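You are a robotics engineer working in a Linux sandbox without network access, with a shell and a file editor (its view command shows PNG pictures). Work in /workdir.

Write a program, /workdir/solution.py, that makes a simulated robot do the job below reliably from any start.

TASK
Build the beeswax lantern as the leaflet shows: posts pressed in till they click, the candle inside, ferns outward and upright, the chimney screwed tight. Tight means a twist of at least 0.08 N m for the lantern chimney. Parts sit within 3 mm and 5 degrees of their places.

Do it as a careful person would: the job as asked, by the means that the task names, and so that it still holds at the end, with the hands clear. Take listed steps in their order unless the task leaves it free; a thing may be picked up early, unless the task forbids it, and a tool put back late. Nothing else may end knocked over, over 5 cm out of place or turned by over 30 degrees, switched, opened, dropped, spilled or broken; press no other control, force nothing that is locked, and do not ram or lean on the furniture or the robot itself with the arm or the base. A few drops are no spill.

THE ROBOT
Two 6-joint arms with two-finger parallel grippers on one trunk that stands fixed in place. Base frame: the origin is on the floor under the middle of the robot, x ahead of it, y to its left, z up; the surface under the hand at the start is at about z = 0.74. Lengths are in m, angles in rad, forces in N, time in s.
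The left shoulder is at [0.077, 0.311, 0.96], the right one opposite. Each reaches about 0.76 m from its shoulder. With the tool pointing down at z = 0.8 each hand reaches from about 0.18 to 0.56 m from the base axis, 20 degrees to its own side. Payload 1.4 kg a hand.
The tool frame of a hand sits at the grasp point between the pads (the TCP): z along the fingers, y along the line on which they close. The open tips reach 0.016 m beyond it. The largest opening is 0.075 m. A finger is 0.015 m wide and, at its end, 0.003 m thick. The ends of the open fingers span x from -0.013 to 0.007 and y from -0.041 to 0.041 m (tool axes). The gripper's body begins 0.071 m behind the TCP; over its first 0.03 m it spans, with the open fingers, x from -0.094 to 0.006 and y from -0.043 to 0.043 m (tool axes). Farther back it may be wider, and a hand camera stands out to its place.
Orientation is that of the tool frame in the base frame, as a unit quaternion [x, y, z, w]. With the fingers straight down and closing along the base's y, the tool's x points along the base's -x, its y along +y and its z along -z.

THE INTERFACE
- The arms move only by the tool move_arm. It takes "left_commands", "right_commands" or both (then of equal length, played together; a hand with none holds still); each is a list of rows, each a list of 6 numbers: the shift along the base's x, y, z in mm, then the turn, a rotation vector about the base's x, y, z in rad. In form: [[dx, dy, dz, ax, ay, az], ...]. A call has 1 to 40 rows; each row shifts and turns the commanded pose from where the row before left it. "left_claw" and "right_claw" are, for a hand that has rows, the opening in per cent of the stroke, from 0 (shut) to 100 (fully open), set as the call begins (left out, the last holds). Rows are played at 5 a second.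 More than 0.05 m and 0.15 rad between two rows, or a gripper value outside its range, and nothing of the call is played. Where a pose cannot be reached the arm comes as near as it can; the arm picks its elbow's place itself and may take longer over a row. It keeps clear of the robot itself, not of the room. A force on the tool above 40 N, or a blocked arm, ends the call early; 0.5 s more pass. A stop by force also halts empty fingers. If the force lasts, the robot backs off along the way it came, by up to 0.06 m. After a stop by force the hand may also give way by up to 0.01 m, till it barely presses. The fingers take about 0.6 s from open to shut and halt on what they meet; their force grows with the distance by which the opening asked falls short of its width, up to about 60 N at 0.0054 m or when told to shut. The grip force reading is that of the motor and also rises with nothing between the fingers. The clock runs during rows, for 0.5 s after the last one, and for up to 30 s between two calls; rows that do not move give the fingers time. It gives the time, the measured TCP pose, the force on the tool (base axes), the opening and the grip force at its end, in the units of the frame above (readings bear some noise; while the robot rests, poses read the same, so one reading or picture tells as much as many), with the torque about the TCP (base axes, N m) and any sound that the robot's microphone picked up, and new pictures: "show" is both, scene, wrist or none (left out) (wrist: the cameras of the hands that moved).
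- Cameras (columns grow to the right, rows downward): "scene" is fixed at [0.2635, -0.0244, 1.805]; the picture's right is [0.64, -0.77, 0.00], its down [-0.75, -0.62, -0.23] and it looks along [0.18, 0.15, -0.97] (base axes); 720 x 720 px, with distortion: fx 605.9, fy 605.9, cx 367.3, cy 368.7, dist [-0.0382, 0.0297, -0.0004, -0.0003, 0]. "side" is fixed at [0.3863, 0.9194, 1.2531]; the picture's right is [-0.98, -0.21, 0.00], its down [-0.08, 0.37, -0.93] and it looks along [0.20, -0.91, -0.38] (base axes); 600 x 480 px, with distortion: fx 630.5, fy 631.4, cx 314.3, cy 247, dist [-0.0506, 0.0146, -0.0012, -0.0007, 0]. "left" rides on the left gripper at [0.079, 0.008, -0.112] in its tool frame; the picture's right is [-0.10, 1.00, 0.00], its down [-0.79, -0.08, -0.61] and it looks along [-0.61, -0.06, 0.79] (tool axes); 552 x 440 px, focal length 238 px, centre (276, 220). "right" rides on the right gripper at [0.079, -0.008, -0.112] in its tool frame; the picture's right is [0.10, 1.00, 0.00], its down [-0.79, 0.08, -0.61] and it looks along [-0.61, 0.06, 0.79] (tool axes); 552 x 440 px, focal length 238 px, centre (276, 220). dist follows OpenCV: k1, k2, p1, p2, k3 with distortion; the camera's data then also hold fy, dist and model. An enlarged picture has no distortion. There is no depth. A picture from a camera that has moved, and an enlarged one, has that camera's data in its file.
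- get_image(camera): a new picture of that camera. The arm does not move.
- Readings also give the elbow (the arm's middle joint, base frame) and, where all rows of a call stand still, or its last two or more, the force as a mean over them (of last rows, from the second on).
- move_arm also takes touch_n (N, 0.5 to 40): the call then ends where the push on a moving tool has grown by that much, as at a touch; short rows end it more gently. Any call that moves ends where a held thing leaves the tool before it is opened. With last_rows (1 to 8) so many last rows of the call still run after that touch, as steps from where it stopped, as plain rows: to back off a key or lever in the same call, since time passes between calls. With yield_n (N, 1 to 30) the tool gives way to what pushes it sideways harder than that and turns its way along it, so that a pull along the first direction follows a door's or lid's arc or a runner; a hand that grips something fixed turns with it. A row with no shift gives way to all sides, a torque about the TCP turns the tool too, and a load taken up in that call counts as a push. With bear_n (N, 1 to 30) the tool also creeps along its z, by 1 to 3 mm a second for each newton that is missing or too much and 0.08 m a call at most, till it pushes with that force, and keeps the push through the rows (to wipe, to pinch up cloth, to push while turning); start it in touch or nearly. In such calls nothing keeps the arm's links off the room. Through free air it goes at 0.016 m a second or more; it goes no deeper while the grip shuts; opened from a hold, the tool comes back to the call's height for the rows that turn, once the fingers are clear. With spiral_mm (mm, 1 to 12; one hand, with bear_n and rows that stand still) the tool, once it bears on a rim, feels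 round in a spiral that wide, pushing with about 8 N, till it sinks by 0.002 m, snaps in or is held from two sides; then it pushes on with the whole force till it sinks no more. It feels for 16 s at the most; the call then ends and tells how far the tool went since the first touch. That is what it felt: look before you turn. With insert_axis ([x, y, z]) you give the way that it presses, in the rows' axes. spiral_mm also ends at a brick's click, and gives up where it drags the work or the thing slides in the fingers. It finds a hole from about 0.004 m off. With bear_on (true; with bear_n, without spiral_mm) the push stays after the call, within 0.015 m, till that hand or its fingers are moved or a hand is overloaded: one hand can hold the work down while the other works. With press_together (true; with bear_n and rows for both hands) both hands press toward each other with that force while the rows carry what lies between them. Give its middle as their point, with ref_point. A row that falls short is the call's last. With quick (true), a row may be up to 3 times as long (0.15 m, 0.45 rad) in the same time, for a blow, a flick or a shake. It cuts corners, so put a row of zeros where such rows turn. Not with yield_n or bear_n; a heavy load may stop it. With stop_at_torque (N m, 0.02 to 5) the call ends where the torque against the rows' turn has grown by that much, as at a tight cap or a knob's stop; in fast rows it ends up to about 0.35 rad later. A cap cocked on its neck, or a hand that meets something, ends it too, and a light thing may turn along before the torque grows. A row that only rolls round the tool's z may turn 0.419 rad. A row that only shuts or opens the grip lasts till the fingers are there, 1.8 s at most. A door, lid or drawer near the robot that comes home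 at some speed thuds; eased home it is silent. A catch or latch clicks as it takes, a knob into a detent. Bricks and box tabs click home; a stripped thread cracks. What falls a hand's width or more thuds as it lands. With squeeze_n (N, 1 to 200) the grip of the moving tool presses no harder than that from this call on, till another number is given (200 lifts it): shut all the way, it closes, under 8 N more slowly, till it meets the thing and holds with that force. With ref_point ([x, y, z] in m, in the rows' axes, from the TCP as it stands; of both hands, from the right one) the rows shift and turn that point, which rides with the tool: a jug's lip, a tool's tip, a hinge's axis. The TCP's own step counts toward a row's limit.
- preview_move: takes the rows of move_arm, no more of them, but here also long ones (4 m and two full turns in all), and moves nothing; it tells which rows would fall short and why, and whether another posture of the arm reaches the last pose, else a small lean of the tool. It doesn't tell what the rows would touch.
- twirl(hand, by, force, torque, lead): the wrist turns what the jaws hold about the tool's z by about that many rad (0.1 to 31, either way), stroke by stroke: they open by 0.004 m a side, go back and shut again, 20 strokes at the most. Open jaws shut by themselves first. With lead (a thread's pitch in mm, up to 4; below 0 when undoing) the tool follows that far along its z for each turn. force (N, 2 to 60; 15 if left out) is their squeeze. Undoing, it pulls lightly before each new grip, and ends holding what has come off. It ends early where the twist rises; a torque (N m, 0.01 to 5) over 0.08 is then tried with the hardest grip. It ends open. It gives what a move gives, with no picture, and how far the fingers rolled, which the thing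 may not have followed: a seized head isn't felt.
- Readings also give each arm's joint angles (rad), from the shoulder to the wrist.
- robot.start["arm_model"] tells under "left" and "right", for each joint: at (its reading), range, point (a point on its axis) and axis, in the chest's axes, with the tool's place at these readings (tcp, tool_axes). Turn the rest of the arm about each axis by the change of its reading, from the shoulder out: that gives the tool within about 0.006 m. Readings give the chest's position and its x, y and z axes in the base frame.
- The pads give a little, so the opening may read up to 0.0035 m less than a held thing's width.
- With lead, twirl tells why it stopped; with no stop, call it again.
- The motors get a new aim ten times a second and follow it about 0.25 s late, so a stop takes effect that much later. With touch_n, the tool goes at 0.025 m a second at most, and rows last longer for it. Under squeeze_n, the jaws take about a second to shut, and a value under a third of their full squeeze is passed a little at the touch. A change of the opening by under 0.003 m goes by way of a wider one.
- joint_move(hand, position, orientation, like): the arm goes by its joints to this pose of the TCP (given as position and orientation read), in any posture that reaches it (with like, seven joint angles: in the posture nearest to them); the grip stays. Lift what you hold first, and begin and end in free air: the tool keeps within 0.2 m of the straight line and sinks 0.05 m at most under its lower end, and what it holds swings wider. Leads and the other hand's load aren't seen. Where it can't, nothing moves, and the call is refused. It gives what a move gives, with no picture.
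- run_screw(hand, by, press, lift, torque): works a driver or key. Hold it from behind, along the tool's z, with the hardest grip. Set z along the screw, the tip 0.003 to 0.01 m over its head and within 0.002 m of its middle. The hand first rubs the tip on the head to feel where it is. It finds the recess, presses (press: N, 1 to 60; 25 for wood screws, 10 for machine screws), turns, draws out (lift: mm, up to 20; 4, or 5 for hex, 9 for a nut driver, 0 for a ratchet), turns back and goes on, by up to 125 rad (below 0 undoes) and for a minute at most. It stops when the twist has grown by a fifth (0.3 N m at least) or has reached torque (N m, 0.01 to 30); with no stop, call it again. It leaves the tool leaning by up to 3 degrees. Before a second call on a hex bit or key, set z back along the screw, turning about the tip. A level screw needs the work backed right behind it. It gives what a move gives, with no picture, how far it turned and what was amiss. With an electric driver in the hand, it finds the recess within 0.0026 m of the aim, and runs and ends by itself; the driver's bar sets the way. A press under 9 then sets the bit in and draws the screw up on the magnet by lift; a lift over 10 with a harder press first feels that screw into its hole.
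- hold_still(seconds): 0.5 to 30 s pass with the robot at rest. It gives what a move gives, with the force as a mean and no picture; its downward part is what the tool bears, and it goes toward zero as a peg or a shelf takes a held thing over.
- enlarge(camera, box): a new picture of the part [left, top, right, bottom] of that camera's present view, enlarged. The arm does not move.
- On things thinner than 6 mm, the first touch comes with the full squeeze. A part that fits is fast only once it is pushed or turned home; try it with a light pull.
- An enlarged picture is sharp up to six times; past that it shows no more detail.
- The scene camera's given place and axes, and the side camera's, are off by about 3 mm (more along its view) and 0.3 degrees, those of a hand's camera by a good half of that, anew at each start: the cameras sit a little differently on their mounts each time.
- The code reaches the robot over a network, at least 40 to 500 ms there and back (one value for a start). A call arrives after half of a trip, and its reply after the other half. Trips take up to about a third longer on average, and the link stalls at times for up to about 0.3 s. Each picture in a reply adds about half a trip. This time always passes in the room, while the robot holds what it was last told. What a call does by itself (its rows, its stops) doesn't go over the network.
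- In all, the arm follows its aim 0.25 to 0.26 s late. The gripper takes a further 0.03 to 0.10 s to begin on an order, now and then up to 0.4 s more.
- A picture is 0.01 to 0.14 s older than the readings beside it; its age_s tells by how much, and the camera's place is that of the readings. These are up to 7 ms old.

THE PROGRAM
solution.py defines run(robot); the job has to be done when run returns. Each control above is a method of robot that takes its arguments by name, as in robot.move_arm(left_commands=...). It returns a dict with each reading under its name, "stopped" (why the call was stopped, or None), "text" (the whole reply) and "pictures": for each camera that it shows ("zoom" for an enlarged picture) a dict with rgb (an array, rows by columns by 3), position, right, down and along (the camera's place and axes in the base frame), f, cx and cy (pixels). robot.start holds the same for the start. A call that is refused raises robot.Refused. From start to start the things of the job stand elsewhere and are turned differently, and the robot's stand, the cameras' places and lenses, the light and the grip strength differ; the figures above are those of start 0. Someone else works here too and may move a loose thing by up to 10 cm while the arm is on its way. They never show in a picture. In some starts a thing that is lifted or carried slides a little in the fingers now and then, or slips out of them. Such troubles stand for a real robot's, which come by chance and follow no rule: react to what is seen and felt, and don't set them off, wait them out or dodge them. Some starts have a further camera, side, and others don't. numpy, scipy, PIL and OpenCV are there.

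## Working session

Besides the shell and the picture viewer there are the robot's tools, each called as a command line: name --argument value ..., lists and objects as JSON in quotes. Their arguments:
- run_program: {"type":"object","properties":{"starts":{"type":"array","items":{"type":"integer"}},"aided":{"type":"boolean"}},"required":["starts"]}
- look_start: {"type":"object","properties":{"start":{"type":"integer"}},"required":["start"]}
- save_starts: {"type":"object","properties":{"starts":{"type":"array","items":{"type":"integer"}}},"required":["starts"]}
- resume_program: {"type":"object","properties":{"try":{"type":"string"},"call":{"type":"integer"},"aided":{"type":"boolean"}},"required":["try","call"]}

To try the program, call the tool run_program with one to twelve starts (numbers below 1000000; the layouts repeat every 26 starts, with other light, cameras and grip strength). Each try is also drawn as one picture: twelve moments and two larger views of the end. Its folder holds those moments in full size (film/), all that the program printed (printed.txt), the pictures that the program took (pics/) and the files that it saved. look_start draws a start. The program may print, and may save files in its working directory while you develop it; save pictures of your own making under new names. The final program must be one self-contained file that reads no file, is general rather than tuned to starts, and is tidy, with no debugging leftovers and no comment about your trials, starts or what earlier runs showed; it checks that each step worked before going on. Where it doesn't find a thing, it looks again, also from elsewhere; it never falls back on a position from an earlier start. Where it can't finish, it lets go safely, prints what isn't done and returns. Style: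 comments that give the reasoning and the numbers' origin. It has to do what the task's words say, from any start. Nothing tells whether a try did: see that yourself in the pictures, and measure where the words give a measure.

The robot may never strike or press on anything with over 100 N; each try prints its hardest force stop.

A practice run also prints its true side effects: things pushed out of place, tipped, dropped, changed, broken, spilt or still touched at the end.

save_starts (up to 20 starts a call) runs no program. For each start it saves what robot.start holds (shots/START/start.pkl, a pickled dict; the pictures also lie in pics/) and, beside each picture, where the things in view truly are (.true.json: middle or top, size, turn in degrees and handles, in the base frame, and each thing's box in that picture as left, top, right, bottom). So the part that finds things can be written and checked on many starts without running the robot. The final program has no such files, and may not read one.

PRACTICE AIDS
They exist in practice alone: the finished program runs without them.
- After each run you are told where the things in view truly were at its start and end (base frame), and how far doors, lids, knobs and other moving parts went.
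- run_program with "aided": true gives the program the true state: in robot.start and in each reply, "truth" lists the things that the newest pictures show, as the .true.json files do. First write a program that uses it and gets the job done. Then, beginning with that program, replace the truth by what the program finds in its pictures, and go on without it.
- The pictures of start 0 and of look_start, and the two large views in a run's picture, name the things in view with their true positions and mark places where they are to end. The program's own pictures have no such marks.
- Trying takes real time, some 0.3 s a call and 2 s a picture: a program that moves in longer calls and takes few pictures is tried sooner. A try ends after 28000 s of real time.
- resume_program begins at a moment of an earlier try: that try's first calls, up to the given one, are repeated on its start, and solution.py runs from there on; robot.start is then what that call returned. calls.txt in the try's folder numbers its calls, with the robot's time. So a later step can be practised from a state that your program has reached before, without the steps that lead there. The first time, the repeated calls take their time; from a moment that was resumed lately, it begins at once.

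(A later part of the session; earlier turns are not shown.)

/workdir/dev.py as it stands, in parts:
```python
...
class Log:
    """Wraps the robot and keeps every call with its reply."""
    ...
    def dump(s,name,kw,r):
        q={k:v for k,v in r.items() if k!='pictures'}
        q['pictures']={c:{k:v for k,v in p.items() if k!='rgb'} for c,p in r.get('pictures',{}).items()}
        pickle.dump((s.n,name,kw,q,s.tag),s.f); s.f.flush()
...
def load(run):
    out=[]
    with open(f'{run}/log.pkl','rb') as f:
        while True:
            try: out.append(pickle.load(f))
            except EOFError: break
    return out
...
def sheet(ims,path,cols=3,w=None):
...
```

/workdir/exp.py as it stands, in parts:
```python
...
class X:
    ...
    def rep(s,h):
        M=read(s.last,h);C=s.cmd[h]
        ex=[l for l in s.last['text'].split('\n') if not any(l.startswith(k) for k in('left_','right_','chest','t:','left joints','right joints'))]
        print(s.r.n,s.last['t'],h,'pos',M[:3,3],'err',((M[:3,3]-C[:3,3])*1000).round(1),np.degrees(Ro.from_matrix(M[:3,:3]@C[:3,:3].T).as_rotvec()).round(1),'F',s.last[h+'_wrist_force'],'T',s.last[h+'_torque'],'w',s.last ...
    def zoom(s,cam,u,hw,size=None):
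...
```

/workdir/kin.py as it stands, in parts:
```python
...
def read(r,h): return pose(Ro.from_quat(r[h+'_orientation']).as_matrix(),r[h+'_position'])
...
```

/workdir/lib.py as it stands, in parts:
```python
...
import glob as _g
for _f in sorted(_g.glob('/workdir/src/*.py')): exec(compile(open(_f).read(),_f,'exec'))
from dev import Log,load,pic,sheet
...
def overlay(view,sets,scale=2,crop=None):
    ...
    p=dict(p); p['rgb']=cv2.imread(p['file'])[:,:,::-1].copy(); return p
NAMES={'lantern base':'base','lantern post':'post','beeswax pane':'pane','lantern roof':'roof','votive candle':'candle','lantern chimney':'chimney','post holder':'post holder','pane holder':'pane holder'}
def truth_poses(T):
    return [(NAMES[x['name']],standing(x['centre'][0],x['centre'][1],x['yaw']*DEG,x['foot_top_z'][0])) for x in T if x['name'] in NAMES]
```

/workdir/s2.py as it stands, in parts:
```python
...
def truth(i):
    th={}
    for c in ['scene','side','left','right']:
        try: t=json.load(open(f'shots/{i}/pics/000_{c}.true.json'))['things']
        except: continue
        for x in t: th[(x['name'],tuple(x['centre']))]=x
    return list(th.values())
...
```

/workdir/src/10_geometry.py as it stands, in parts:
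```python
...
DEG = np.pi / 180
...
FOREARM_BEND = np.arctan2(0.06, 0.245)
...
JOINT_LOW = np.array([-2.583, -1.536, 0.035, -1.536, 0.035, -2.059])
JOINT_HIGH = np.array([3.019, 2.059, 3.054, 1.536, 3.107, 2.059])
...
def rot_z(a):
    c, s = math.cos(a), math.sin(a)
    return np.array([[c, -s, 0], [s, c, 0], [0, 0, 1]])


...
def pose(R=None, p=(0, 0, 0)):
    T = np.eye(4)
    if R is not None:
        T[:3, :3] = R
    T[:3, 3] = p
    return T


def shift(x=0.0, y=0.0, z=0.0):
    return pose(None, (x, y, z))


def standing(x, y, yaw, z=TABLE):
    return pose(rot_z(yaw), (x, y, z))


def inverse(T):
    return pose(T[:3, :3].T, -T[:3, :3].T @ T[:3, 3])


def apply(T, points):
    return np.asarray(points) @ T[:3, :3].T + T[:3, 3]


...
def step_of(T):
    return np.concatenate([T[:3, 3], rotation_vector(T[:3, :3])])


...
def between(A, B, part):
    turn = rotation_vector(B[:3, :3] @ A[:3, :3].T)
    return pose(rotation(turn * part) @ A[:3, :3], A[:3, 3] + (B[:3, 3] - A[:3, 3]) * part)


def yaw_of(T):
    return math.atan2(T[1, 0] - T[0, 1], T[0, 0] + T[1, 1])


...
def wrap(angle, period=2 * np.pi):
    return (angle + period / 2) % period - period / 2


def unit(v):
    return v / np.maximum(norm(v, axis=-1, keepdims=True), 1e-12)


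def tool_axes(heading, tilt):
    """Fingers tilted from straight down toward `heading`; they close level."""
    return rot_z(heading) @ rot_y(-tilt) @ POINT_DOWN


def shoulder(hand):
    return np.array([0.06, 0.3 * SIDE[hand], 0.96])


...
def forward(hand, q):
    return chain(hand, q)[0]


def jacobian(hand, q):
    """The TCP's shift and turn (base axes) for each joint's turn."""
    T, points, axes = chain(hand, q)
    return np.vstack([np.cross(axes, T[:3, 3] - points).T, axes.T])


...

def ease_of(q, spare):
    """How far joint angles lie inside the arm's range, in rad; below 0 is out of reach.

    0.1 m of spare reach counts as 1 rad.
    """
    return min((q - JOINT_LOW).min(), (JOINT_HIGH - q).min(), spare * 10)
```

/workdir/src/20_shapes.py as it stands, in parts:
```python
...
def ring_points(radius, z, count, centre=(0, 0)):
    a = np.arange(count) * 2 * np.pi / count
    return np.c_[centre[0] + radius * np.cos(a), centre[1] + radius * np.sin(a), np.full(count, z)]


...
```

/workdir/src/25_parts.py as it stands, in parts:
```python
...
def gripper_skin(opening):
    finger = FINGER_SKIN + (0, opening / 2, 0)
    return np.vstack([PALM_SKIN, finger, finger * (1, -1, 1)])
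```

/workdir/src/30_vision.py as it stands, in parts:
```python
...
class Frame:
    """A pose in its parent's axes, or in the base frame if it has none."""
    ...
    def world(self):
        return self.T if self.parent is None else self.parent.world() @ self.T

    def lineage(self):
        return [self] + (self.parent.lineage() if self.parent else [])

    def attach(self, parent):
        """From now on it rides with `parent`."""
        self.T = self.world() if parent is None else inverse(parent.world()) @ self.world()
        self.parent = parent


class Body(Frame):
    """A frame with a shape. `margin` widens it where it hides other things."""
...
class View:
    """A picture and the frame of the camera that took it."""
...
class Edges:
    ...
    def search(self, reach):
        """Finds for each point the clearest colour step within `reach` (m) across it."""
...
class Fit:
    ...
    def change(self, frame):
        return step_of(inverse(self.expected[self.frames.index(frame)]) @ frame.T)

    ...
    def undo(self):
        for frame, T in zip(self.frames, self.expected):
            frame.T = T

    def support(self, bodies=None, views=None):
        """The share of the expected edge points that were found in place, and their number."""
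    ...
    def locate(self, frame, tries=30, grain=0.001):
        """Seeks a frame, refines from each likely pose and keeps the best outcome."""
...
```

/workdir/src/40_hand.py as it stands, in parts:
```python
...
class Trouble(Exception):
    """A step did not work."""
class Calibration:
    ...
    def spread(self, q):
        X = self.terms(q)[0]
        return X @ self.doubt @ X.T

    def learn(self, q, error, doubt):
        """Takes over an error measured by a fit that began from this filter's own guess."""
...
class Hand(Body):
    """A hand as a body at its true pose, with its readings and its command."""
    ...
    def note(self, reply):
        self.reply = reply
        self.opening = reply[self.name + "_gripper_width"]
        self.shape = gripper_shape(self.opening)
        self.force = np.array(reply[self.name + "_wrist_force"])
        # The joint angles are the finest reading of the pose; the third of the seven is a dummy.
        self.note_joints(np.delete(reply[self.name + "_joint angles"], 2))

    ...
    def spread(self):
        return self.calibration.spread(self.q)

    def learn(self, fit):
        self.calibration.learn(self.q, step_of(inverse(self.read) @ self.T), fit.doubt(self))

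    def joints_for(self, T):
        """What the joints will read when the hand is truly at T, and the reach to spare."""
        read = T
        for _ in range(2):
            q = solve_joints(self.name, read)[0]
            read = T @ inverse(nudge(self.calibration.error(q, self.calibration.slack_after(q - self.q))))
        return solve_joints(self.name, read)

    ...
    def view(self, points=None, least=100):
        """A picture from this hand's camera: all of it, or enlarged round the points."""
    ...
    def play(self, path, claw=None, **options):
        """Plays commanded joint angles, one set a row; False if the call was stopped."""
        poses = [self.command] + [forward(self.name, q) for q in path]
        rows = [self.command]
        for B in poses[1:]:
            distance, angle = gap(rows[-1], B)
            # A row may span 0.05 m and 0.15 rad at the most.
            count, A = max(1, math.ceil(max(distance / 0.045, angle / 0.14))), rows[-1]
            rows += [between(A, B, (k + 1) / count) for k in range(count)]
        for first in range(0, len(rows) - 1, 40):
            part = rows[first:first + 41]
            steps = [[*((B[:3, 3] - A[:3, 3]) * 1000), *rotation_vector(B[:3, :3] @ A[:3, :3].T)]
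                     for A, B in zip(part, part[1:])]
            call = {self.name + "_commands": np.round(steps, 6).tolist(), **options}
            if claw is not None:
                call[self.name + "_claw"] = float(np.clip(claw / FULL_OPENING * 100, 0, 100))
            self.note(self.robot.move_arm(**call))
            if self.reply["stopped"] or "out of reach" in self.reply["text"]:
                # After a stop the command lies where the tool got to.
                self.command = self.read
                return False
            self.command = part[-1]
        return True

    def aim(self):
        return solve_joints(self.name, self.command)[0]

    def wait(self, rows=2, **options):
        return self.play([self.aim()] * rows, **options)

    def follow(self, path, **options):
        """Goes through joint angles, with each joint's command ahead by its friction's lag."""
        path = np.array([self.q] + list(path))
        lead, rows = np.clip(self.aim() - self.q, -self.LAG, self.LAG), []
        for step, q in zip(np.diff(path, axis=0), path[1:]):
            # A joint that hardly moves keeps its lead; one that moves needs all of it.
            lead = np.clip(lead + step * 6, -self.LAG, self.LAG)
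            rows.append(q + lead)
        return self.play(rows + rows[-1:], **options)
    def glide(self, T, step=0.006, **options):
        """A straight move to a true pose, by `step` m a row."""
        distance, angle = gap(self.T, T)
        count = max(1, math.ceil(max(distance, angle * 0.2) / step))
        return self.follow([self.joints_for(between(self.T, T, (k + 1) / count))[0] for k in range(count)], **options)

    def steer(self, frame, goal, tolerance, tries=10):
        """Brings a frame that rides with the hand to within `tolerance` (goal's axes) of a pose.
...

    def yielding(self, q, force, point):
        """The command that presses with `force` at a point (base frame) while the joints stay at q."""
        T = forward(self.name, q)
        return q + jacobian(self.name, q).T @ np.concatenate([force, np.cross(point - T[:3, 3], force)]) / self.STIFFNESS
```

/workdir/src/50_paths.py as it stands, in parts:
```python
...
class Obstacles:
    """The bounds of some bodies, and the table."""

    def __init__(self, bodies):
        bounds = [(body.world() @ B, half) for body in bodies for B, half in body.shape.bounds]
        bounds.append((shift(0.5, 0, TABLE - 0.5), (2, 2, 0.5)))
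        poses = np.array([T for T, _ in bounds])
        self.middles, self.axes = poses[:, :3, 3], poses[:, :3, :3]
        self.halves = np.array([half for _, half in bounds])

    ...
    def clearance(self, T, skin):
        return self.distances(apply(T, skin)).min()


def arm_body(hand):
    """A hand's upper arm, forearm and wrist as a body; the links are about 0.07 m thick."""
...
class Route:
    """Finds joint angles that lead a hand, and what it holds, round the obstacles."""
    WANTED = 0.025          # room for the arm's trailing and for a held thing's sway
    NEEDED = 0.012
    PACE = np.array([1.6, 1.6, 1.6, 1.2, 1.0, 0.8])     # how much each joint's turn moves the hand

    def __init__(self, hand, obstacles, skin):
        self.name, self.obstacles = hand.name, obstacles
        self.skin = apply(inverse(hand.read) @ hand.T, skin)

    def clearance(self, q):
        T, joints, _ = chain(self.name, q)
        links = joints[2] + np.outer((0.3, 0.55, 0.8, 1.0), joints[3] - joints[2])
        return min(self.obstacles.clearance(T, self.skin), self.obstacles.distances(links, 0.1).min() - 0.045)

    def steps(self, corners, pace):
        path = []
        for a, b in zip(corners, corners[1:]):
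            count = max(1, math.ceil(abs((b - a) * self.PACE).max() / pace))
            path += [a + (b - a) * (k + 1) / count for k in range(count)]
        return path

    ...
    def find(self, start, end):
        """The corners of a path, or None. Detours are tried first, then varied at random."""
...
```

```bash
cd /workdir && cat > src/70_work.py <<'E'
# ---------------------------------------------------------------------------
# Handling things
# ---------------------------------------------------------------------------
# How well a pose is known, as standard deviations of shifts (m) and turns (rad).
RESTING = (0.001, 0.001, 0.0002, 0.002, 0.002, 0.01)        # a thing on the table, seen before
IN_SLOT = (0.0015, 0.0005, 0.0003, 0.015, 0.005, 0.008)     # a part in its holder
IN_HAND = (0.002, 0.002, 0.002, 0.02, 0.02, 0.02)           # a part just gripped
STEADY = (0.0005, 0.0005, 0.0005, 0.005, 0.005, 0.005)      # a part measured a moment ago
GRASP_TOLERANCE = (0.001, 0.001, 0.001, 0.02, 0.02, 0.02)
DOWN = -UPRIGHT


def up(T, height):
    return shift(z=height) @ T


def corners_of(body):
    signs = np.array(list(itertools.product((-1, 1), repeat=3)))
    return np.vstack([apply(body.world() @ B, half * signs) for B, half in body.shape.bounds])


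def turns(count):
    return [pose(rot_z(2 * np.pi * k / count)) for k in range(count)]


class Grip:
    """A way to hold a part: the tool's pose in the part's axes, and what goes with it.

    `dip` is how far the hand comes straight down onto the grip, `rise` how far it
    then lifts, and `cost` how much less this grip is liked than the best one.
    """

    def __init__(self, tool, width, opening, dip, rise, cost=0.0):
        self.tool, self.width, self.opening = tool, width, opening
        self.dip, self.rise, self.cost = dip, rise, cost


class Bench:
    """The two hands and the things on the table."""

    def __init__(self, robot):
        self.robot = robot
        self.hands = [Hand(robot, name) for name in SIDE]
        self.things = []

    def other(self, hand):
        return self.hands[hand is self.hands[0]]

    def all(self, kind):
        return [thing for thing in self.things if thing.kind == kind]

    def family(self, body):
        """A body with all that rides on it."""
        return [thing for thing in self.things if body in thing.lineage()]

    def screens(self):
        return self.things + self.hands + [arm_body(hand) for hand in self.hands]

    def obstacles(self, hand):
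        things = [thing for thing in self.things if hand not in thing.lineage()]
        return Obstacles(things + [self.other(hand), arm_body(self.other(hand))])

    def park(self, hand):
        """Off to its side, where the arm hides nothing from the scene camera."""
        s = SIDE[hand.name]
        T = pose(tool_axes(s * 65 * DEG, 10 * DEG), (0.17, s * 0.52, 1.02))
        if gap(hand.T, T)[0] > 0.04:
            self.travel(hand, T)

    def travel(self, hand, T, claw=None):
        """Through free air to a true pose."""
        skin = gripper_skin(max(hand.opening, claw or 0))
        if hand.held:
            skin = np.vstack([skin, apply(hand.held.T, hand.held.shape.skin())])
        route = Route(hand, self.obstacles(hand), skin)
        corners = route.find(hand.q, hand.joints_for(T)[0])
        if corners is None:
            raise Trouble("no free way for the %s hand" % hand.name)
        # The arm trails its command by a quarter second, so it goes slowly where it is near things.
        path, last, pace = [], hand.q, 0.03
        for q in route.steps(corners, 0.012):
            if abs((q - last) * Route.PACE).max() > pace:
                path.append(q)
                last, pace = q, np.interp(route.clearance(q), (0.015, 0.05), (0.03, 0.1))
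        if not hand.follow(path + corners[-1:], claw=claw):
            raise Trouble("the %s hand was stopped on its way: %s" % (hand.name, hand.reply["stopped"]))

    def strain(self, hand, T, heights, skin, obstacles):
        """How awkward it is to be at T and at these heights above it; infinite if it can't be done."""
        ease = 1.0
        for height in heights:
            q, spare = hand.joints_for(up(T, height))
            ease = min(ease, ease_of(q, spare))
            if ease < 0.03:
                return np.inf
        room = min(obstacles.clearance(T, skin), apply(T, PALM_SKIN)[:, 2].min() - TABLE)
        if room < 0.001:
            return np.inf
        return max(0, 1 - ease / 0.3) ** 2 + max(0, 1 - room / 0.012) ** 2 + 0.05 * q[5] ** 2

    def choose(self, thing, grips, symmetry, seats, height):
        """The easiest way to carry a thing to a seat, which it enters from `height` above.

        Returns its cost, the hand, the grip, the turn of the thing's axes (one
        that `symmetry` allows) to which the grip refers, and the seat.
        """
        obstacles = Obstacles([other for other in self.things if other is not thing], table=False)
        best = (np.inf,)
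        for hand, grip in itertools.product(self.hands, grips):
            skin = gripper_skin(grip.opening)
            picks = [self.strain(hand, thing.world() @ turn @ grip.tool, (max(grip.dip, grip.rise), 0), skin, obstacles)
                     for turn in symmetry]
            if min(picks) + grip.cost < best[0]:
                places = [self.strain(hand, seat.world() @ grip.tool, (height + 0.01, 0), skin, obstacles) for seat in seats]
                if min(picks) + min(places) + grip.cost < best[0]:
                    best = (min(picks) + min(places) + grip.cost, hand, grip,
                            symmetry[np.argmin(picks)], seats[np.argmin(places)])
        return best

    def look(self, hand, thing):
        """Measures how the hand stands to a thing, and corrects both."""
        root = thing.lineage()[-1]
        free = {hand: hand.spread(), root: RESTING}
        if thing is not root:
            free[thing] = IN_SLOT
        views = [hand.view(), hand.view(corners_of(thing))]
        free[hand] = hand.spread()
        fit = Fit(views, self.family(root), self.screens(), free).locate(hand)
        if fit.support([thing])[0] < 0.3:
            fit.undo()
            raise Trouble("the %s is not where it was" % thing.kind)
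        hand.learn(fit)

    def reach_for(self, hand, thing, grip):
        """Brings the open fingers round a thing, looking from afar and from close by."""
        def grasp(height):
            return up(thing.world() @ grip.tool, height)

        self.park(self.other(hand))
        self.travel(hand, grasp(grip.dip) @ shift(z=-0.035), claw=grip.opening)
        self.look(hand, thing)
        hand.glide(grasp(grip.dip))
        self.look(hand, thing)
        hand.steer(hand, grasp(grip.dip), GRASP_TOLERANCE)
        hand.glide(grasp(0), step=0.004)
        hand.steer(hand, grasp(0), GRASP_TOLERANCE, tries=4)

    def take(self, hand, thing, grip):
        self.reach_for(hand, thing, grip)
        hand.wait(4, claw=0)
        # The pads give by up to 3.5 mm.
        if not -0.0045 < hand.opening - grip.width < 0.004:
            raise Trouble("the fingers missed the %s" % thing.kind)
        thing.attach(hand)
        hand.held = thing
        if not hand.glide(up(hand.T, grip.rise), step=0.004):
            raise Trouble("the %s did not come up" % thing.kind)

    def sight(self, hand, region):
        """Measures the held part in the hand, and the hand over the lantern."""
        part, base = hand.held, self.all("base")[0]
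        views = [hand.view(), hand.view(region, 140)]
        fit = Fit(views, [part], self.screens(), {part: IN_HAND}).locate(part)
        if fit.support()[0] < 0.3:
            raise Trouble("the %s has moved in the fingers" % part.kind)
        fit = Fit(views, self.family(base), self.screens(), {hand: hand.spread(), base: RESTING}).locate(hand)
        if fit.support()[0] < 0.3:
            fit.undo()
            raise Trouble("the base is not where it was")
        hand.learn(fit)

    def offer(self, hand, seat, height, region):
        """Carries the held part to just above the height at which it enters its seat."""
        part = hand.held
        self.travel(hand, up(seat.world(), height + 0.022) @ inverse(part.T))
        self.sight(hand, apply(up(seat.world(), height + 0.01), region))
        hand.glide(up(seat.world(), height + 0.006) @ inverse(part.T))

    def align(self, hand, seat, height, region, tolerance):
        """Steers and looks till the held part is seen to hang right over its seat."""
        for attempt in range(5):
            goal = up(seat.world(), height)
            if attempt and hand.steer(hand.held, goal, np.array(tolerance) * 1.2, tries=0):
                break
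            hand.steer(hand.held, goal, tolerance)
            self.sight(hand, apply(goal, region))

    def above(self, hand, seat):
        """How high the held part is above its seat."""
        return (inverse(seat.world()) @ hand.held.world())[2, 3]

    def lower(self, hand, seat, height, step=0.002):
        return hand.glide(up(seat.world(), height) @ inverse(hand.held.T), step=step)

    def press(self, hand, seat, newtons):
        """Presses the held part down on its seat (pulls, if below 0); True if it clicked."""
        q = hand.joints_for(seat.world() @ inverse(hand.held.T))[0]
        hand.play([hand.yielding(q, DOWN * newtons, hand.T[:3, 3])] * 3)
        return "heard" in hand.reply["text"]

    def let_go(self, hand, grip):
        """Takes the strain off, opens and rises."""
        hand.play([hand.q] * 2)
        hand.wait(3, claw=grip.opening)
        hand.held.attach(None)
        hand.held = None
        hand.glide(up(hand.T, grip.dip + 0.004), step=0.005)

    def settle(self, hand, grip, seat):
        part = hand.held
        self.let_go(hand, grip)
        part.T, part.parent = seat.T, seat.parent


E
cat > src/80_job.py <<'E'
# ---------------------------------------------------------------------------
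# The job
# ---------------------------------------------------------------------------
POSTS_TOP = BASE_HEIGHT - TENON + POST_TOP      # above the base's underside


def tool_at(point, tilt, heading=0.0, pad=(0, 0, 0)):
    """The tool's pose that brings `pad` (tool axes) to a point."""
    R = tool_axes(heading * DEG, tilt * DEG)
    return pose(R, point - R @ pad)


def post_grips():
    # At 13 degrees of tilt the push runs through the soft wrist joints and does not bend them.
    return [Grip(tool_at((0, 0, POST_TOP - 0.014), tilt), 2 * POST_HALF, 0.032, 0.044, 0.028, abs(tilt - 13) / 30)
            for tilt in (0, 13, 22, 32)]


def candle_grips():
    return [Grip(tool_at((0, 0, CANDLE_HEIGHT - 0.014), tilt, pad=(-0.003, 0, 0.008)), 2 * CANDLE_RADIUS, 0.058, 0.028, 0.02,
                 abs(tilt - 18) / 60) for tilt in (10, 18, 26, 34)]


def pane_grips():
    return [Grip(tool_at((along * math.cos(heading * DEG), 0, PANE_HEIGHT - 0.008), tilt, heading), PANE_THICK, 0.02, 0.03, 0.032,
                 abs(tilt - 10) / 50 + abs(along) * 10)
            for heading in (0, 180) for tilt, along in ((-25, -0.025), (-12, -0.02), (0, -0.012), (10, -0.006), (20, 0), (32, 0))]


def roof_grips():
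    width = ROOF_HALF - RING_INNER
    grips = []
    for tilt, side in itertools.product((5, 15, 25, 35, 45), (-1, 1)):
        height = 0.002 + 0.006 * (math.cos(tilt * DEG) + math.sin(tilt * DEG))
        tool = tool_at((0, side * (RING_INNER + width / 2), height), tilt, pad=(-0.003, 0, 0.01))
        grips.append(Grip(tool, width + 0.001, width + 0.014, 0.018, 0.025, abs(tilt - 15) / 60))
    return grips


def chimney_grips():
    return [Grip(tool_at((0, 0, 0.017), tilt, pad=(-0.003, 0, 0.01)), 2 * CHIMNEY_RADIUS, 0.066, 0.038, 0.02, abs(tilt - 10) / 60)
            for tilt in (0, 10, 20, 30, 40)]


class Job(Bench):
    def seats(self, T, count):
        return [Frame(T @ turn, self.all("base")[0]) for turn in turns(count)]

    def fetch(self, thing, grips, symmetry, seats, height):
        cost, *plan = self.choose(thing, grips, turns(symmetry), seats, height)
        if not plan:
            raise Trouble("the %s is out of reach" % thing.kind)
        hand, grip, turn, seat = plan
        thing.T = thing.T @ turn
        self.take(hand, thing, grip)
        return hand, grip, seat

    def move_base(self, hand, grip, goal):
        base = self.all("base")[0]
        self.reach_for(hand, base, grip)
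        hand.glide(up(hand.T, -0.004), step=0.004)
        hand.wait(4, claw=0.05)
        base.attach(hand)
        force = 7.0
        for _ in range(4):
            start, now = hand.T, base.world()
            turn = wrap(yaw_of(goal) - yaw_of(now))
            way = np.append(goal[:2, 3] - now[:2, 3], 0)
            if norm(way) < 0.006 and abs(turn) < 4 * DEG:
                break
            end = standing(*(now[:2, 3] + way[:2]), turn, 0) @ shift(*-now[:2, 3]) @ start
            count = max(3, math.ceil(max(norm(way) / 0.006, abs(turn) / 0.04)))
            share = norm(way) / math.hypot(norm(way), 0.053 * turn)
            path = []
            for k in range(count + 1):
                T = between(start, end, k / count)
                ramp = min(1, (k + 1) / 4) * force
                path.append(hand.yielding(hand.joints_for(T)[0], unit(way) * share * ramp + DOWN * 3, T[:3, 3],
                                          UPRIGHT * np.sign(turn) * 0.053 * math.sqrt(1 - share ** 2) * ramp))
            hand.play(path + path[-1:])
            force += 1.5
        hand.play([hand.q] * 3)
        hand.wait(3, claw=grip.opening)
        base.attach(None)
        base.T = standing(*base.T[:2, 3], yaw_of(base.T))
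        hand.glide(up(hand.T, 0.05))
        views = [hand.view(), hand.view(corners_of(base))]
        fit = Fit(views, [base], self.screens(), {base: (0.008, 0.008, 0.0002, 0.002, 0.002, 0.1), hand: hand.spread()}).locate(base)
        hand.learn(fit)

    def mount_post(self):
        base = self.all("base")[0]
        taken = [post.T[:2, 3] for post in self.all("post") if post.parent is base]
        sockets = [shift(sx * SOCKET_AT, sy * SOCKET_AT, BASE_HEIGHT - TENON) for sx, sy in CORNERS]
        sockets = [T for T in sockets if all(norm(T[:2, 3] - p) > 0.01 for p in taken)]
        socket = max(sockets, key=lambda T: norm((base.T @ T)[:3, 3] - shoulder("left")))
        post = min((post for post in self.all("post") if post.parent is not base), key=lambda post: post.world()[1, 3])
        hand, grip, seat = self.fetch(post, post_grips(), 4, self.seats(socket, 4), TENON + 0.02)
        foot = np.array([(0, 0, -0.005), (0, 0, 0.02)])
        self.offer(hand, seat, TENON, foot)
        for _ in range(4):
            self.align(hand, seat, TENON + 0.004, foot, (0.0006, 0.0006, 0.0015, 0.012, 0.012, 0.02))
            self.lower(hand, seat, 0.002)
            if self.above(hand, seat) < TENON - 0.004:
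                break
            self.lower(hand, seat, TENON + 0.005)
        else:
            raise Trouble("a post does not enter its socket")
        for newtons in (4, 7, 10, 14, 18):
            if self.press(hand, seat, newtons):
                break
        self.press(hand, seat, -5)
        if self.above(hand, seat) > 0.003:
            raise Trouble("a post does not hold")
        self.settle(hand, grip, seat)

    def place_candle(self):
        hand, grip, seat = self.fetch(self.all("candle")[0], candle_grips(), 24, self.seats(shift(z=BASE_HEIGHT - WELL_DEPTH), 4), 0.1)
        foot = ring_points(CANDLE_RADIUS, 0, 8)
        self.offer(hand, seat, WELL_DEPTH + 0.07, foot)
        self.lower(hand, seat, WELL_DEPTH + 0.008, 0.005)
        self.align(hand, seat, WELL_DEPTH + 0.004, foot, (0.0006, 0.0006, 0.0015, 0.015, 0.015, 0.05))
        self.lower(hand, seat, -0.001)
        self.press(hand, seat, 3)
        self.settle(hand, grip, seat)
        hand.glide(up(hand.T, 0.05))


E
python3 - <<'E'
s=open('src/50_paths.py').read()
s=s.replace("def __init__(self, bodies):","def __init__(self, bodies, table=True):").replace("        bounds.append((shift(0.5","        if table:\n            bounds.append((shift(0.5")
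open('src/50_paths.py','w').write(s)
s=open('src/40_hand.py').read()
s=s.replace("def yielding(self, q, force, point):","def yielding(self, q, force, point, torque=0.0):").replace("""        return q + jacobian(self.name, q).T @ np.concatenate([force, np.cross(point - T[:3, 3], force)]) / self.STIFFNESS""","""        wrench = np.concatenate([force, np.cross(point - T[:3, 3], force) + torque])
        return q + jacobian(self.name, q).T @ wrench / self.STIFFNESS""")
open('src/40_hand.py','w').write(s)
E
cat > aid.py <<'E'
"""Development only: world from the truth, logging, drawing of fits, checkpoints."""
import sys; sys.path.insert(0,'/workdir')
from lib import *
import lib,re,functools,traceback,s2
CWD=os.getcwd()
def start_number():
    return int(re.search(r'start(\d+)',CWD).group(1))
def truth_now():
    os.chdir('/workdir'); T=s2.truth(start_number()%26); os.chdir(CWD); return T
def world_from_truth(bench,T):
    d=dict(truth_poses(T)); th=bench.things
    for n in ('base','post holder','pane holder','roof','candle','chimney'):
        if n in d: th.append(Body(n,d[n]))
    for k in range(4):
        th.append(Body('post',shift((k-1.5)*0.048,0,0.008),bench.all('post holder')[0]))
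        th.append(Body('pane',shift(0,(k-1.5)*0.04,0.006),bench.all('pane holder')[0]))
def extra(r): return [l for l in r['text'].split('\n') if not any(l.startswith(k) for k in('left_','right_','chest','t:','left joints','right joints'))]
def rep(h,tag=''):
    print('  '*DEPTH[0]+'#%d'%h.robot.n,h.name[0],tag,(h.T[:3,3]*1000).round(1),'lag',((h.q-h.aim())*1000).round().astype(int),'F',h.force,'w',h.opening,h.reply[h.name+'_grip_force'],extra(h.reply) or '',flush=True)
COUNT=[0]; DEPTH=[0]; OPT=dict(draw=True,dump=True)
def _hand_state(s): return {k:v for k,v in s.__dict__.items() if k not in('robot','reply')}
Hand.__getstate__=_hand_state
def _view_state(s): return dict(s.__dict__,image=s.image.round().clip(0,255).astype(np.uint8))
def _view_set(s,d): s.__dict__.update(d,image=d['image'].astype(np.float32))
View.__getstate__=_view_state; View.__setstate__=_view_set
def draw(fit,tag='',scale=1.6):
    COUNT[0]+=1
    if OPT['draw']: sheet([overlay(v,fit,scale) for v in fit.views],'fit%03d.jpg'%COUNT[0],2)
    if OPT['dump']: pickle.dump(fit,open('fit%03d.pkl'%COUNT[0],'wb'))
    kinds={}
    for b in fit.bodies: kinds.setdefault(b.kind,[]).append(b)
    print('  '*DEPTH[0]+'fit',COUNT[0],tag,' '.join('%s %.2f/%d'%(k,*fit.support(v)) for k,v in kinds.items()),'|',' '.join('%s %s'%(getattr(f,'kind','f'),(fit.change(f)*1000).round(1).tolist()) for f in fit.frames if abs(fit.change(f)).max()>0.0003),flush=True)
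def off(a,b): return (step_of(inverse(b)@a)*1000).round(1)
INFIT=[0]
def _wrapfit(name):
    f=getattr(Fit,name)
    @functools.wraps(f)
    def g(s,*a,**k):
        INFIT[0]+=1
        try: r=f(s,*a,**k)
        finally: INFIT[0]-=1
        if not INFIT[0] and TRACE[0]: draw(s,name)
        return r
    setattr(Fit,name,g)
TRACE=[False]
def _short(a):
    if isinstance(a,Hand): return a.name
    if isinstance(a,Body): return a.kind
    if isinstance(a,Grip): return 'grip(tilt %.0f)'%(np.degrees(np.arctan2(a.tool[2,0]*-1,-a.tool[2,2])))
    if isinstance(a,(float,int,str,bool)): return str(round(a,4) if isinstance(a,float) else a)
    if isinstance(a,np.ndarray) and a.shape==(4,4): return str((a[:3,3]*1000).round().astype(int))
    if isinstance(a,tuple): return '('+','.join(map(_short,a))+')'
    return '.'
def _wrapstep(cls,name):
    f=getattr(cls,name)
    @functools.wraps(f)
    def g(s,*a,**k):
        print('  '*DEPTH[0]+'> %s(%s) #%d'%(name,','.join(map(_short,a)),s.robot.n),flush=True); DEPTH[0]+=1
        try:
            r=f(s,*a,**k)
            if r is not None: print('  '*DEPTH[0]+'=',_short(r))
            if name in('lower','press','align') and a[0].held: print('  '*DEPTH[0]+'off',off(a[0].held.world(),a[1].world()))
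            return r
        except Trouble as e:
            print('  '*DEPTH[0]+'!! TROUBLE',e,flush=True); raise
        finally: DEPTH[0]-=1
    setattr(cls,name,g)
def trace():
    TRACE[0]=True; sys.stdout=open('out.txt','w')
    _wrapfit('refine'); _wrapfit('locate')
    quiet={'other','all','family','screens','obstacles','strain','above','seats','park'}|set(getattr(lib,'QUIET',()))
    for cls in Job.__mro__[:-1]:
        for name,f in list(cls.__dict__.items()):
            if callable(f) and not name.startswith('_') and name not in quiet: _wrapstep(cls,name)
    play=Hand.play; steer=Hand.steer; ins=[0]
    def p(s,*a,**k):
        r=play(s,*a,**k)
        if not ins[0] or extra(s.reply): rep(s,'claw %.3f'%k['claw'] if k.get('claw') is not None else '')
        return r
    def st(s,frame,goal,*a,**k):
        n=s.robot.n; ins[0]+=1
        try: r=steer(s,frame,goal,*a,**k)
        finally: ins[0]-=1
        if s.robot.n>n: print('  '*DEPTH[0]+'steer',r,s.robot.n-n,off(frame.world(),goal))
        return r
    Hand.play=p; Hand.steer=st
def checkpoint(job,name):
    h=job.hands[0]; h.wait(1)
    pickle.dump({k:v for k,v in job.__dict__.items() if k!='robot'},open('state_%s.pkl'%name,'wb')); print('CHECKPOINT',name,job.robot.n,flush=True)
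def restore(robot,path):
    job=Job.__new__(Job); job.__dict__.update(pickle.load(open('/workdir/runs/'+path,'rb'))); job.robot=robot
    for h in job.hands: h.robot=robot; h.note(robot.start)
    for t in job.things:
        if t.kind in SHAPES: t.shape=SHAPES[t.kind]
    return job
E
cat > solution.py <<'E'
import sys; sys.path.insert(0,'/workdir')
from aid import *
trace()
def run(robot):
    r=Log(robot); j=Job(r); L,R=j.hands
    world_from_truth(j,truth_now()); base=j.all('base')[0]
    g=Grip(tool_at((0,0,BASE_HEIGHT+0.010),12,heading=35-yaw_of(base.T)/DEG),0.038,0.02,0.012,0)
    j.move_base(R,g,standing(0.30,-0.04,60*DEG))
    for k in range(4): j.mount_post()
    checkpoint(j,'posts')
    j.place_candle()
    checkpoint(j,'candle')
E
```

```text
(no output)
```

run_program --starts '[7]'

```text
start 7: the program crashed; ended at 82 s after 36 calls; force stops 0; side effects: ln post3 is still touched; picture: runs/012_start7/film.png
truly, at the start (base frame, m): lantern base middle [0.407, -0.05, 0.753], turned -140.0 degrees; votive candle middle [0.489, -0.485, 0.765], turned 82.0 degrees; beeswax pane middle [0.415, -0.369, 0.8], turned -92.0 degrees; beeswax pane middle [0.455, -0.37, 0.8], turned -92.0 degrees; beeswax pane middle [0.495, -0.372, 0.8], turned -92.0 degrees; beeswax pane middle [0.535, -0.374, 0.8], turned -92.0 degrees; lantern roof middle [0.585, 0.275, 0.755], turned -83.0 degrees; lantern post middle [0.386, 0.283, 0.814], turned -105.0 degrees; lantern post middle [0.374, 0.237, 0.814], turned -105.0 degrees; lantern post middle [0.361, 0.19, 0.814], turned -105.0 degrees; lantern post middle [0.349, 0.144, 0.814], turned -105.0 degrees; lantern chimney middle [0.394, -0.198, 0.762], turned 166.0 degrees; post holder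 middle [0.367, 0.213, 0.75], turned -105.0 degrees; pane holder middle [0.475, -0.371, 0.753], turned -92.0 degrees; roof rest middle [0.515, 0.231, 0.746], turned -58.0 degrees; leaflet middle [0.686, -0.08, 0.873], turned -99.0 degrees
truly, at the end (base frame, m): lantern base middle [0.342, -0.05, 0.753], turned 128.0 degrees; votive candle middle [0.489, -0.485, 0.765], turned 82.0 degrees; beeswax pane middle [0.415, -0.369, 0.8], turned -92.0 degrees; beeswax pane middle [0.455, -0.37, 0.8], turned -92.0 degrees; beeswax pane middle [0.495, -0.372, 0.8], turned -92.0 degrees; beeswax pane middle [0.535, -0.374, 0.8], turned -92.0 degrees; lantern roof middle [0.585, 0.275, 0.755], turned -83.0 degrees; lantern post middle [0.386, 0.283, 0.814], turned -106.0 degrees; lantern post middle [0.373, 0.237, 0.814], turned -106.0 degrees; lantern post middle [0.36, 0.191, 0.814], turned -106.0 degrees; lantern post middle [0.406, -0.08, 0.853], turned -152.0 degrees; lantern chimney middle [0.394, -0.198, 0.762], turned 166.0 degrees; leaflet middle [0.686, -0.08, 0.873], turned -99.0 degrees; post holder middle [0.367, 0.214, 0.75], turned -106.0 degrees; pane holder middle [0.475, -0.371, 0.753], turned -92.0 degrees; roof rest middle [0.515, 0.231, 0.746], turned -58.0 degrees
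Traceback (most recent call last):
  File "solution.py", line 9, in run
    for k in range(4): j.mount_post()
                       ~~~~~~~~~~~~^^
  File "/workdir/aid.py", line 60, in g
    r=f(s,*a,**k)
  File "/workdir/src/80_job.py", line 100, in mount_post
    self.offer(hand, seat, TENON, foot)
    ~~~~~~~~~~^^^^^^^^^^^^^^^^^^^^^^^^^
  File "/workdir/aid.py", line 60, in g
    r=f(s,*a,**k)
  File "/workdir/src/70_work.py", line 176, in offer
    self.sight(hand, apply(up(seat.world(), height + 0.01), region))
    ~~~~~~~~~~^^^^^^^^^^^^^^^^^^^^^^^^^^^^^^^^^^^^^^^^^^^^^^^^^^^^^^
  File "/workdir/aid.py", line 60, in g
    r=f(s,*a,**k)
  File "/workdir/src/70_work.py", line 169, in sight
    raise Trouble("the base is not where it was")
lib.Trouble: the base is not where it was
```

```bash
cd /workdir && cut -c1-200 runs/012_start7/out.txt | head -150
```

```text
> move_base(right,grip(tilt 12),[300 -40 740]) #0
  > reach_for(right,base,grip(tilt 12)) #0
    > travel(left,[ 170  520 1020]) #0
      #1 l  [ 170.8  519.1 1022.1] lag [ 7  2 -5  4  4  5] F [1.  1.3 0.4] w 0.0751 0.0 
    > travel(right,[401 -54 822]) #1
      #2 r claw 0.020 [399.3 -53.9 821. ] lag [ -3 -11  11   1  -2  -6] F [-4.7 -3.1  0.7] w 0.02 0.1 
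    > look(right,base) #2
      fit 1 locate base 0.70/404 | hand [0.7, 1.3, -2.9, 7.5, -10.6, -20.9] base [-0.1, 0.1, -0.0, -0.1, -0.1, -1.8]
    #5 r  [406.6 -50.4 788. ] lag [  4 -12   7   4   5  -4] F [-3.4 -3.3 -0.3] w 0.02 0.0 
    > look(right,base) #5
      fit 2 locate base 0.69/372 | hand [-0.1, 0.0, 0.2, 0.3, -0.4, -0.6] base [0.1, -0.0, 0.0, -0.2, -0.1, -0.7]
    #8 r  [406.5 -49.8 777.2] lag [  2 -14  -4   6   6  -5] F [ 0.  -0.2  1.3] w 0.02 0.1 
    steer True 1 [-0.5  0.2 -0.5  3.5 -4.4 -0.1]
  #10 r  [407.6 -49.5 776.6] lag [  2 -19  -9  14  -4   5] F [1.8 0.8 4. ] w 0.0199 0.1 
  #11 r claw 0.050 [402.6 -52.1 776.5] lag [  0 -19  -9  37  -9   9] F [-0.2 -0.1  1.5] w 0.0369 0.0 
  #13 r  [341.2 -50.3 778.1] lag [0 0 0 0 0 0] F [ 6.6 -0.5  4. ] w 0.0385 0.0 ['right hand out of reach, approached as far as the arm can: row 10 (row 10: joint 6 at its end (1 is at the shoulder); s
  #14 r  [340.5 -49.5 778.2] lag [0 0 0 0 0 0] F [ 8.1 -1.1  8.1] w 0.0385 0.0 ['right hand out of reach, approached as far as the arm can: row 2 (row 2: joint 6 at its end (1 is at the shoulder); sho
  #15 r  [339.4 -50.  777. ] lag [0 0 0 0 0 0] F [ 9.3 -1.7 11.1] w 0.0385 0.1 ['right hand out of reach, approached as far as the arm can: row 2 (row 2: joint 6 at its end (1 is at the shoulder); sho
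  #16 r  [338.3 -50.5 776.5] lag [0 0 0 0 0 0] F [ 8.7 -4.5 14.9] w 0.0385 0.0 ['right hand out of reach, approached as far as the arm can: row 2 (row 2: joint 6 at its end (1 is at the shoulder); sho
  #17 r  [338.3 -50.5 776.5] lag [0 0 0 0 0 0] F [ 7.5 -4.5 16.1] w 0.0385 0.1 
  #18 r claw 0.020 [332.9 -46.6 775.1] lag [ -2   0   9   5 -47  80] F [ 6.1 -2.9 15.6] w 0.0201 2.5 
  #19 r  [331.9 -46.  775.4] lag [0 0 0 0 0 0] F [ 7.  -3.6 15. ] w 0.0202 2.9 ['right hand out of reach, approached as far as the arm can: row 1 (row 1: joint 6 at its end (1 is at the shoulder); sho
  fit 3 locate base 0.13/303 | base [-12.6, 0.6, 0.0, -0.3, 0.3, 187.7] hand [2.2, -0.8, -0.5, 4.4, 3.4, -1.3]
> mount_post() #21
  > fetch(post,.,4,.,0.032) #21
    > choose(post,.,.,.,0.032) #21
      = (0.3053,left,grip(tilt 22),[0 0 0],.)
    > take(left,post,grip(tilt 22)) #21
      > reach_for(left,post,grip(tilt 22)) #21
        > travel(right,[ 170 -520 1020]) #21
          #22 r  [ 102.2 -533.5  994.7] lag [ -86  -59  184 -131  241 -157] F [ 1.4 -1.7  1.9] w 0.0197 0.1 
        > travel(left,[336 147 932]) #22
          #23 l claw 0.032 [335.5 146.4 931.9] lag [ 0 -7 -7  6  0 -3] F [1.1 0.8 1.3] w 0.0327 0.1 
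        > look(left,post) #23
          fit 4 locate post holder 0.85/95 post 0.82/700 | hand [-0.7, -1.5, -1.4, 16.3, -9.4, -1.8] post holder [0.0, 0.0, -0.0, -0.1, 0.1, 0.8] post [0.6, -0.0, -0.4, 0.6, -3.3, 1.5]
        #26 l  [348.  143.7 899.7] lag [  4 -12  -4   7  -5   2] F [0.3 0.1 1.2] w 0.0327 0.1 
        > look(left,post) #26
          fit 5 locate post holder 0.89/95 post 0.80/728 | hand [-0.3, 0.0, -0.2, -0.1, -0.8, -0.1] post [0.7, -0.0, -0.3, -0.2, -2.6, 3.8]
        steer True 2 [-0.2  0.   0.4  0.9  2.   1.1]
        #31 l  [348.2 142.4 855.5] lag [  2 -12  -5   6  -6  -4] F [0.4 0.6 0.5] w 0.0327 0.1 
      #32 l claw 0.000 [348.5 143.3 854.9] lag [  2 -10  -5   6   0  -1] F [0.3 0.6 1.5] w 0.017 59.3 
      #33 l  [346.6 143.7 880.7] lag [ 2 14  9 -3  0  2] F [ 0.4 -0.4 -1.3] w 0.017 59.0 
    = (left,grip(tilt 22),.)
  > offer(left,.,0.012,.) #33
    > travel(left,[406 -84 896]) #33
      #34 l  [405.3 -82.  895.1] lag [ -6 -17  17   1   3   4] F [-5.4  5.8 -1.7] w 0.017 58.8 
    > sight(left,.) #34
      fit 6 locate post 0.91/175 | post [-0.4, -0.5, -0.0, -4.9, 16.2, 19.4]
      fit 7 locate base 0.12/132 | hand [-3.7, -6.2, -3.4, 2.2, -8.7, 0.6] base [0.8, -0.9, -0.0, 0.1, 0.0, 7.0]
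      !! TROUBLE the base is not where it was
    !! TROUBLE the base is not where it was
  !! TROUBLE the base is not where it was
```

```bash
cd /workdir && grep -m2 "out of reach" runs/012_start7/out.txt
```

```text
  #13 r  [341.2 -50.3 778.1] lag [0 0 0 0 0 0] F [ 6.6 -0.5  4. ] w 0.0385 0.0 ['right hand out of reach, approached as far as the arm can: row 10 (row 10: joint 6 at its end (1 is at the shoulder); short by 0.004 m and 0.052 rad)']
  #14 r  [340.5 -49.5 778.2] lag [0 0 0 0 0 0] F [ 8.1 -1.1  8.1] w 0.0385 0.0 ['right hand out of reach, approached as far as the arm can: row 2 (row 2: joint 6 at its end (1 is at the shoulder); short by 0.009 m and 0.035 rad)']
```

```bash
cd /workdir && python3 - <<'E'
s=open('src/40_hand.py').read()
s=s.replace("""        poses = [self.command] + [forward(self.name, q) for q in path]
        rows = [self.command]
        for B in poses[1:]:
""","""        rows = [self.command]
        for B in [forward(self.name, within_range(q)) for q in path]:
""")
s=s.replace("""            if self.reply["stopped"] or "out of reach" in self.reply["text"]:
                # After a stop the command lies where the tool got to.
                self.command = self.read
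                return False
            self.command = part[-1]
        return True
""","""            self.command = part[-1]
            if self.reply["stopped"] or "out of reach" in self.reply["text"]:
                self.regain_command()
                return False
        return True

    def regain_command(self):
        \"\"\"A call that was cut short leaves the command unknown; a move to a given pose sets it anew.\"\"\"
        reply, self.command = self.reply, self.read
        try:
            self.note(self.robot.joint_move(hand=self.name, position=self.read[:3, 3].tolist(),
                                            orientation=Rotation.from_matrix(self.read[:3, :3]).as_quat().tolist(),
                                            like=np.insert(self.q, 2, 0).tolist()))
        except self.robot.Refused:
            pass    # The robot puts the command of a stopped call close to the measured pose.
        self.reply = reply
""")
open('src/40_hand.py','w').write(s)
s=open('src/10_geometry.py').read()
s=s.replace('''def ease_of(''','''def within_range(q):
    """The nearest joint angles inside the ranges, with the elbow not quite straight."""
    low = np.maximum(JOINT_LOW, (-np.inf, -np.inf, FOREARM_BEND + 0.1, -np.inf, -np.inf, -np.inf))
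    return np.clip(q, low + 0.01, JOINT_HIGH - 0.01)


def ease_of(''')
open('src/10_geometry.py','w').write(s)
s=open('solution.py').read()
s=s.replace("standing(0.30,-0.04,60*DEG)","standing(0.30,-0.04,yaw_of(base.T)+wrap(60*DEG-yaw_of(base.T),np.pi/2))")
open('solution.py','w').write(s)
E
```

```text
(no output)
```

run_program --starts '[7]'

```text
start 7: the program crashed; ended at 309 s after 206 calls; force stops 0; side effects: none; picture: runs/013_start7/film.png
truly, at the start (base frame, m): lantern base middle [0.407, -0.05, 0.753], turned -140.0 degrees; votive candle middle [0.489, -0.485, 0.765], turned 82.0 degrees; beeswax pane middle [0.415, -0.369, 0.8], turned -92.0 degrees; beeswax pane middle [0.455, -0.37, 0.8], turned -92.0 degrees; beeswax pane middle [0.495, -0.372, 0.8], turned -92.0 degrees; beeswax pane middle [0.535, -0.374, 0.8], turned -92.0 degrees; lantern roof middle [0.585, 0.275, 0.755], turned -83.0 degrees; lantern post middle [0.386, 0.283, 0.814], turned -105.0 degrees; lantern post middle [0.374, 0.237, 0.814], turned -105.0 degrees; lantern post middle [0.361, 0.19, 0.814], turned -105.0 degrees; lantern post middle [0.349, 0.144, 0.814], turned -105.0 degrees; lantern chimney middle [0.394, -0.198, 0.762], turned 166.0 degrees; post holder middle [0.367, 0.213, 0.75], turned -105.0 degrees; pane holder middle [0.475, -0.371, 0.753], turned -92.0 degrees; roof rest middle [0.515, 0.231, 0.746], turned -58.0 degrees; leaflet middle [0.686, -0.08, 0.873], turned -99.0 degrees
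truly, at the end (base frame, m): lantern base middle [0.305, -0.038, 0.753], turned -121.0 degrees; votive candle middle [0.489, -0.485, 0.765], turned 82.0 degrees; beeswax pane middle [0.415, -0.369, 0.8], turned -92.0 degrees; beeswax pane middle [0.455, -0.37, 0.8], turned -92.0 degrees; beeswax pane middle [0.495, -0.372, 0.8], turned -92.0 degrees; beeswax pane middle [0.535, -0.374, 0.8], turned -92.0 degrees; lantern roof middle [0.585, 0.275, 0.755], turned -83.0 degrees; lantern post middle [0.287, 0.033, 0.82], turned -122.0 degrees; lantern post middle [0.234, -0.056, 0.82], turned -122.0 degrees; lantern post middle [0.376, -0.02, 0.82], turned -122.0 degrees; lantern post middle [0.323, -0.109, 0.82], turned -123.0 degrees; lantern chimney middle [0.394, -0.198, 0.762], turned 166.0 degrees; post holder middle [0.365, 0.214, 0.75], turned -106.0 degrees; roof rest middle [0.515, 0.231, 0.746], turned -58.0 degrees; leaflet middle [0.686, -0.08, 0.873], turned -99.0 degrees; pane holder middle [0.475, -0.371, 0.753], turned -92.0 degrees
Traceback (most recent call last):
  File "solution.py", line 11, in run
    j.place_candle()
    ~~~~~~~~~~~~~~^^
  File "/workdir/aid.py", line 60, in g
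    r=f(s,*a,**k)
  File "/workdir/src/80_job.py", line 118, in place_candle
    hand, grip, seat = self.fetch(self.all("candle")[0], candle_grips(), 24, self.seats(shift(z=BASE_HEIGHT - WELL_DEPTH), 4), 0.1)
                       ~~~~~~~~~~^^^^^^^^^^^^^^^^^^^^^^^^^^^^^^^^^^^^^^^^^^^^^^^^^^^^^^^^^^^^^^^^^^^^^^^^^^^^^^^^^^^^^^^^^^^^^^^^^^
  File "/workdir/aid.py", line 60, in g
    r=f(s,*a,**k)
  File "/workdir/src/80_job.py", line 52, in fetch
    raise Trouble("the %s is out of reach" % thing.kind)
lib.Trouble: the candle is out of reach
```

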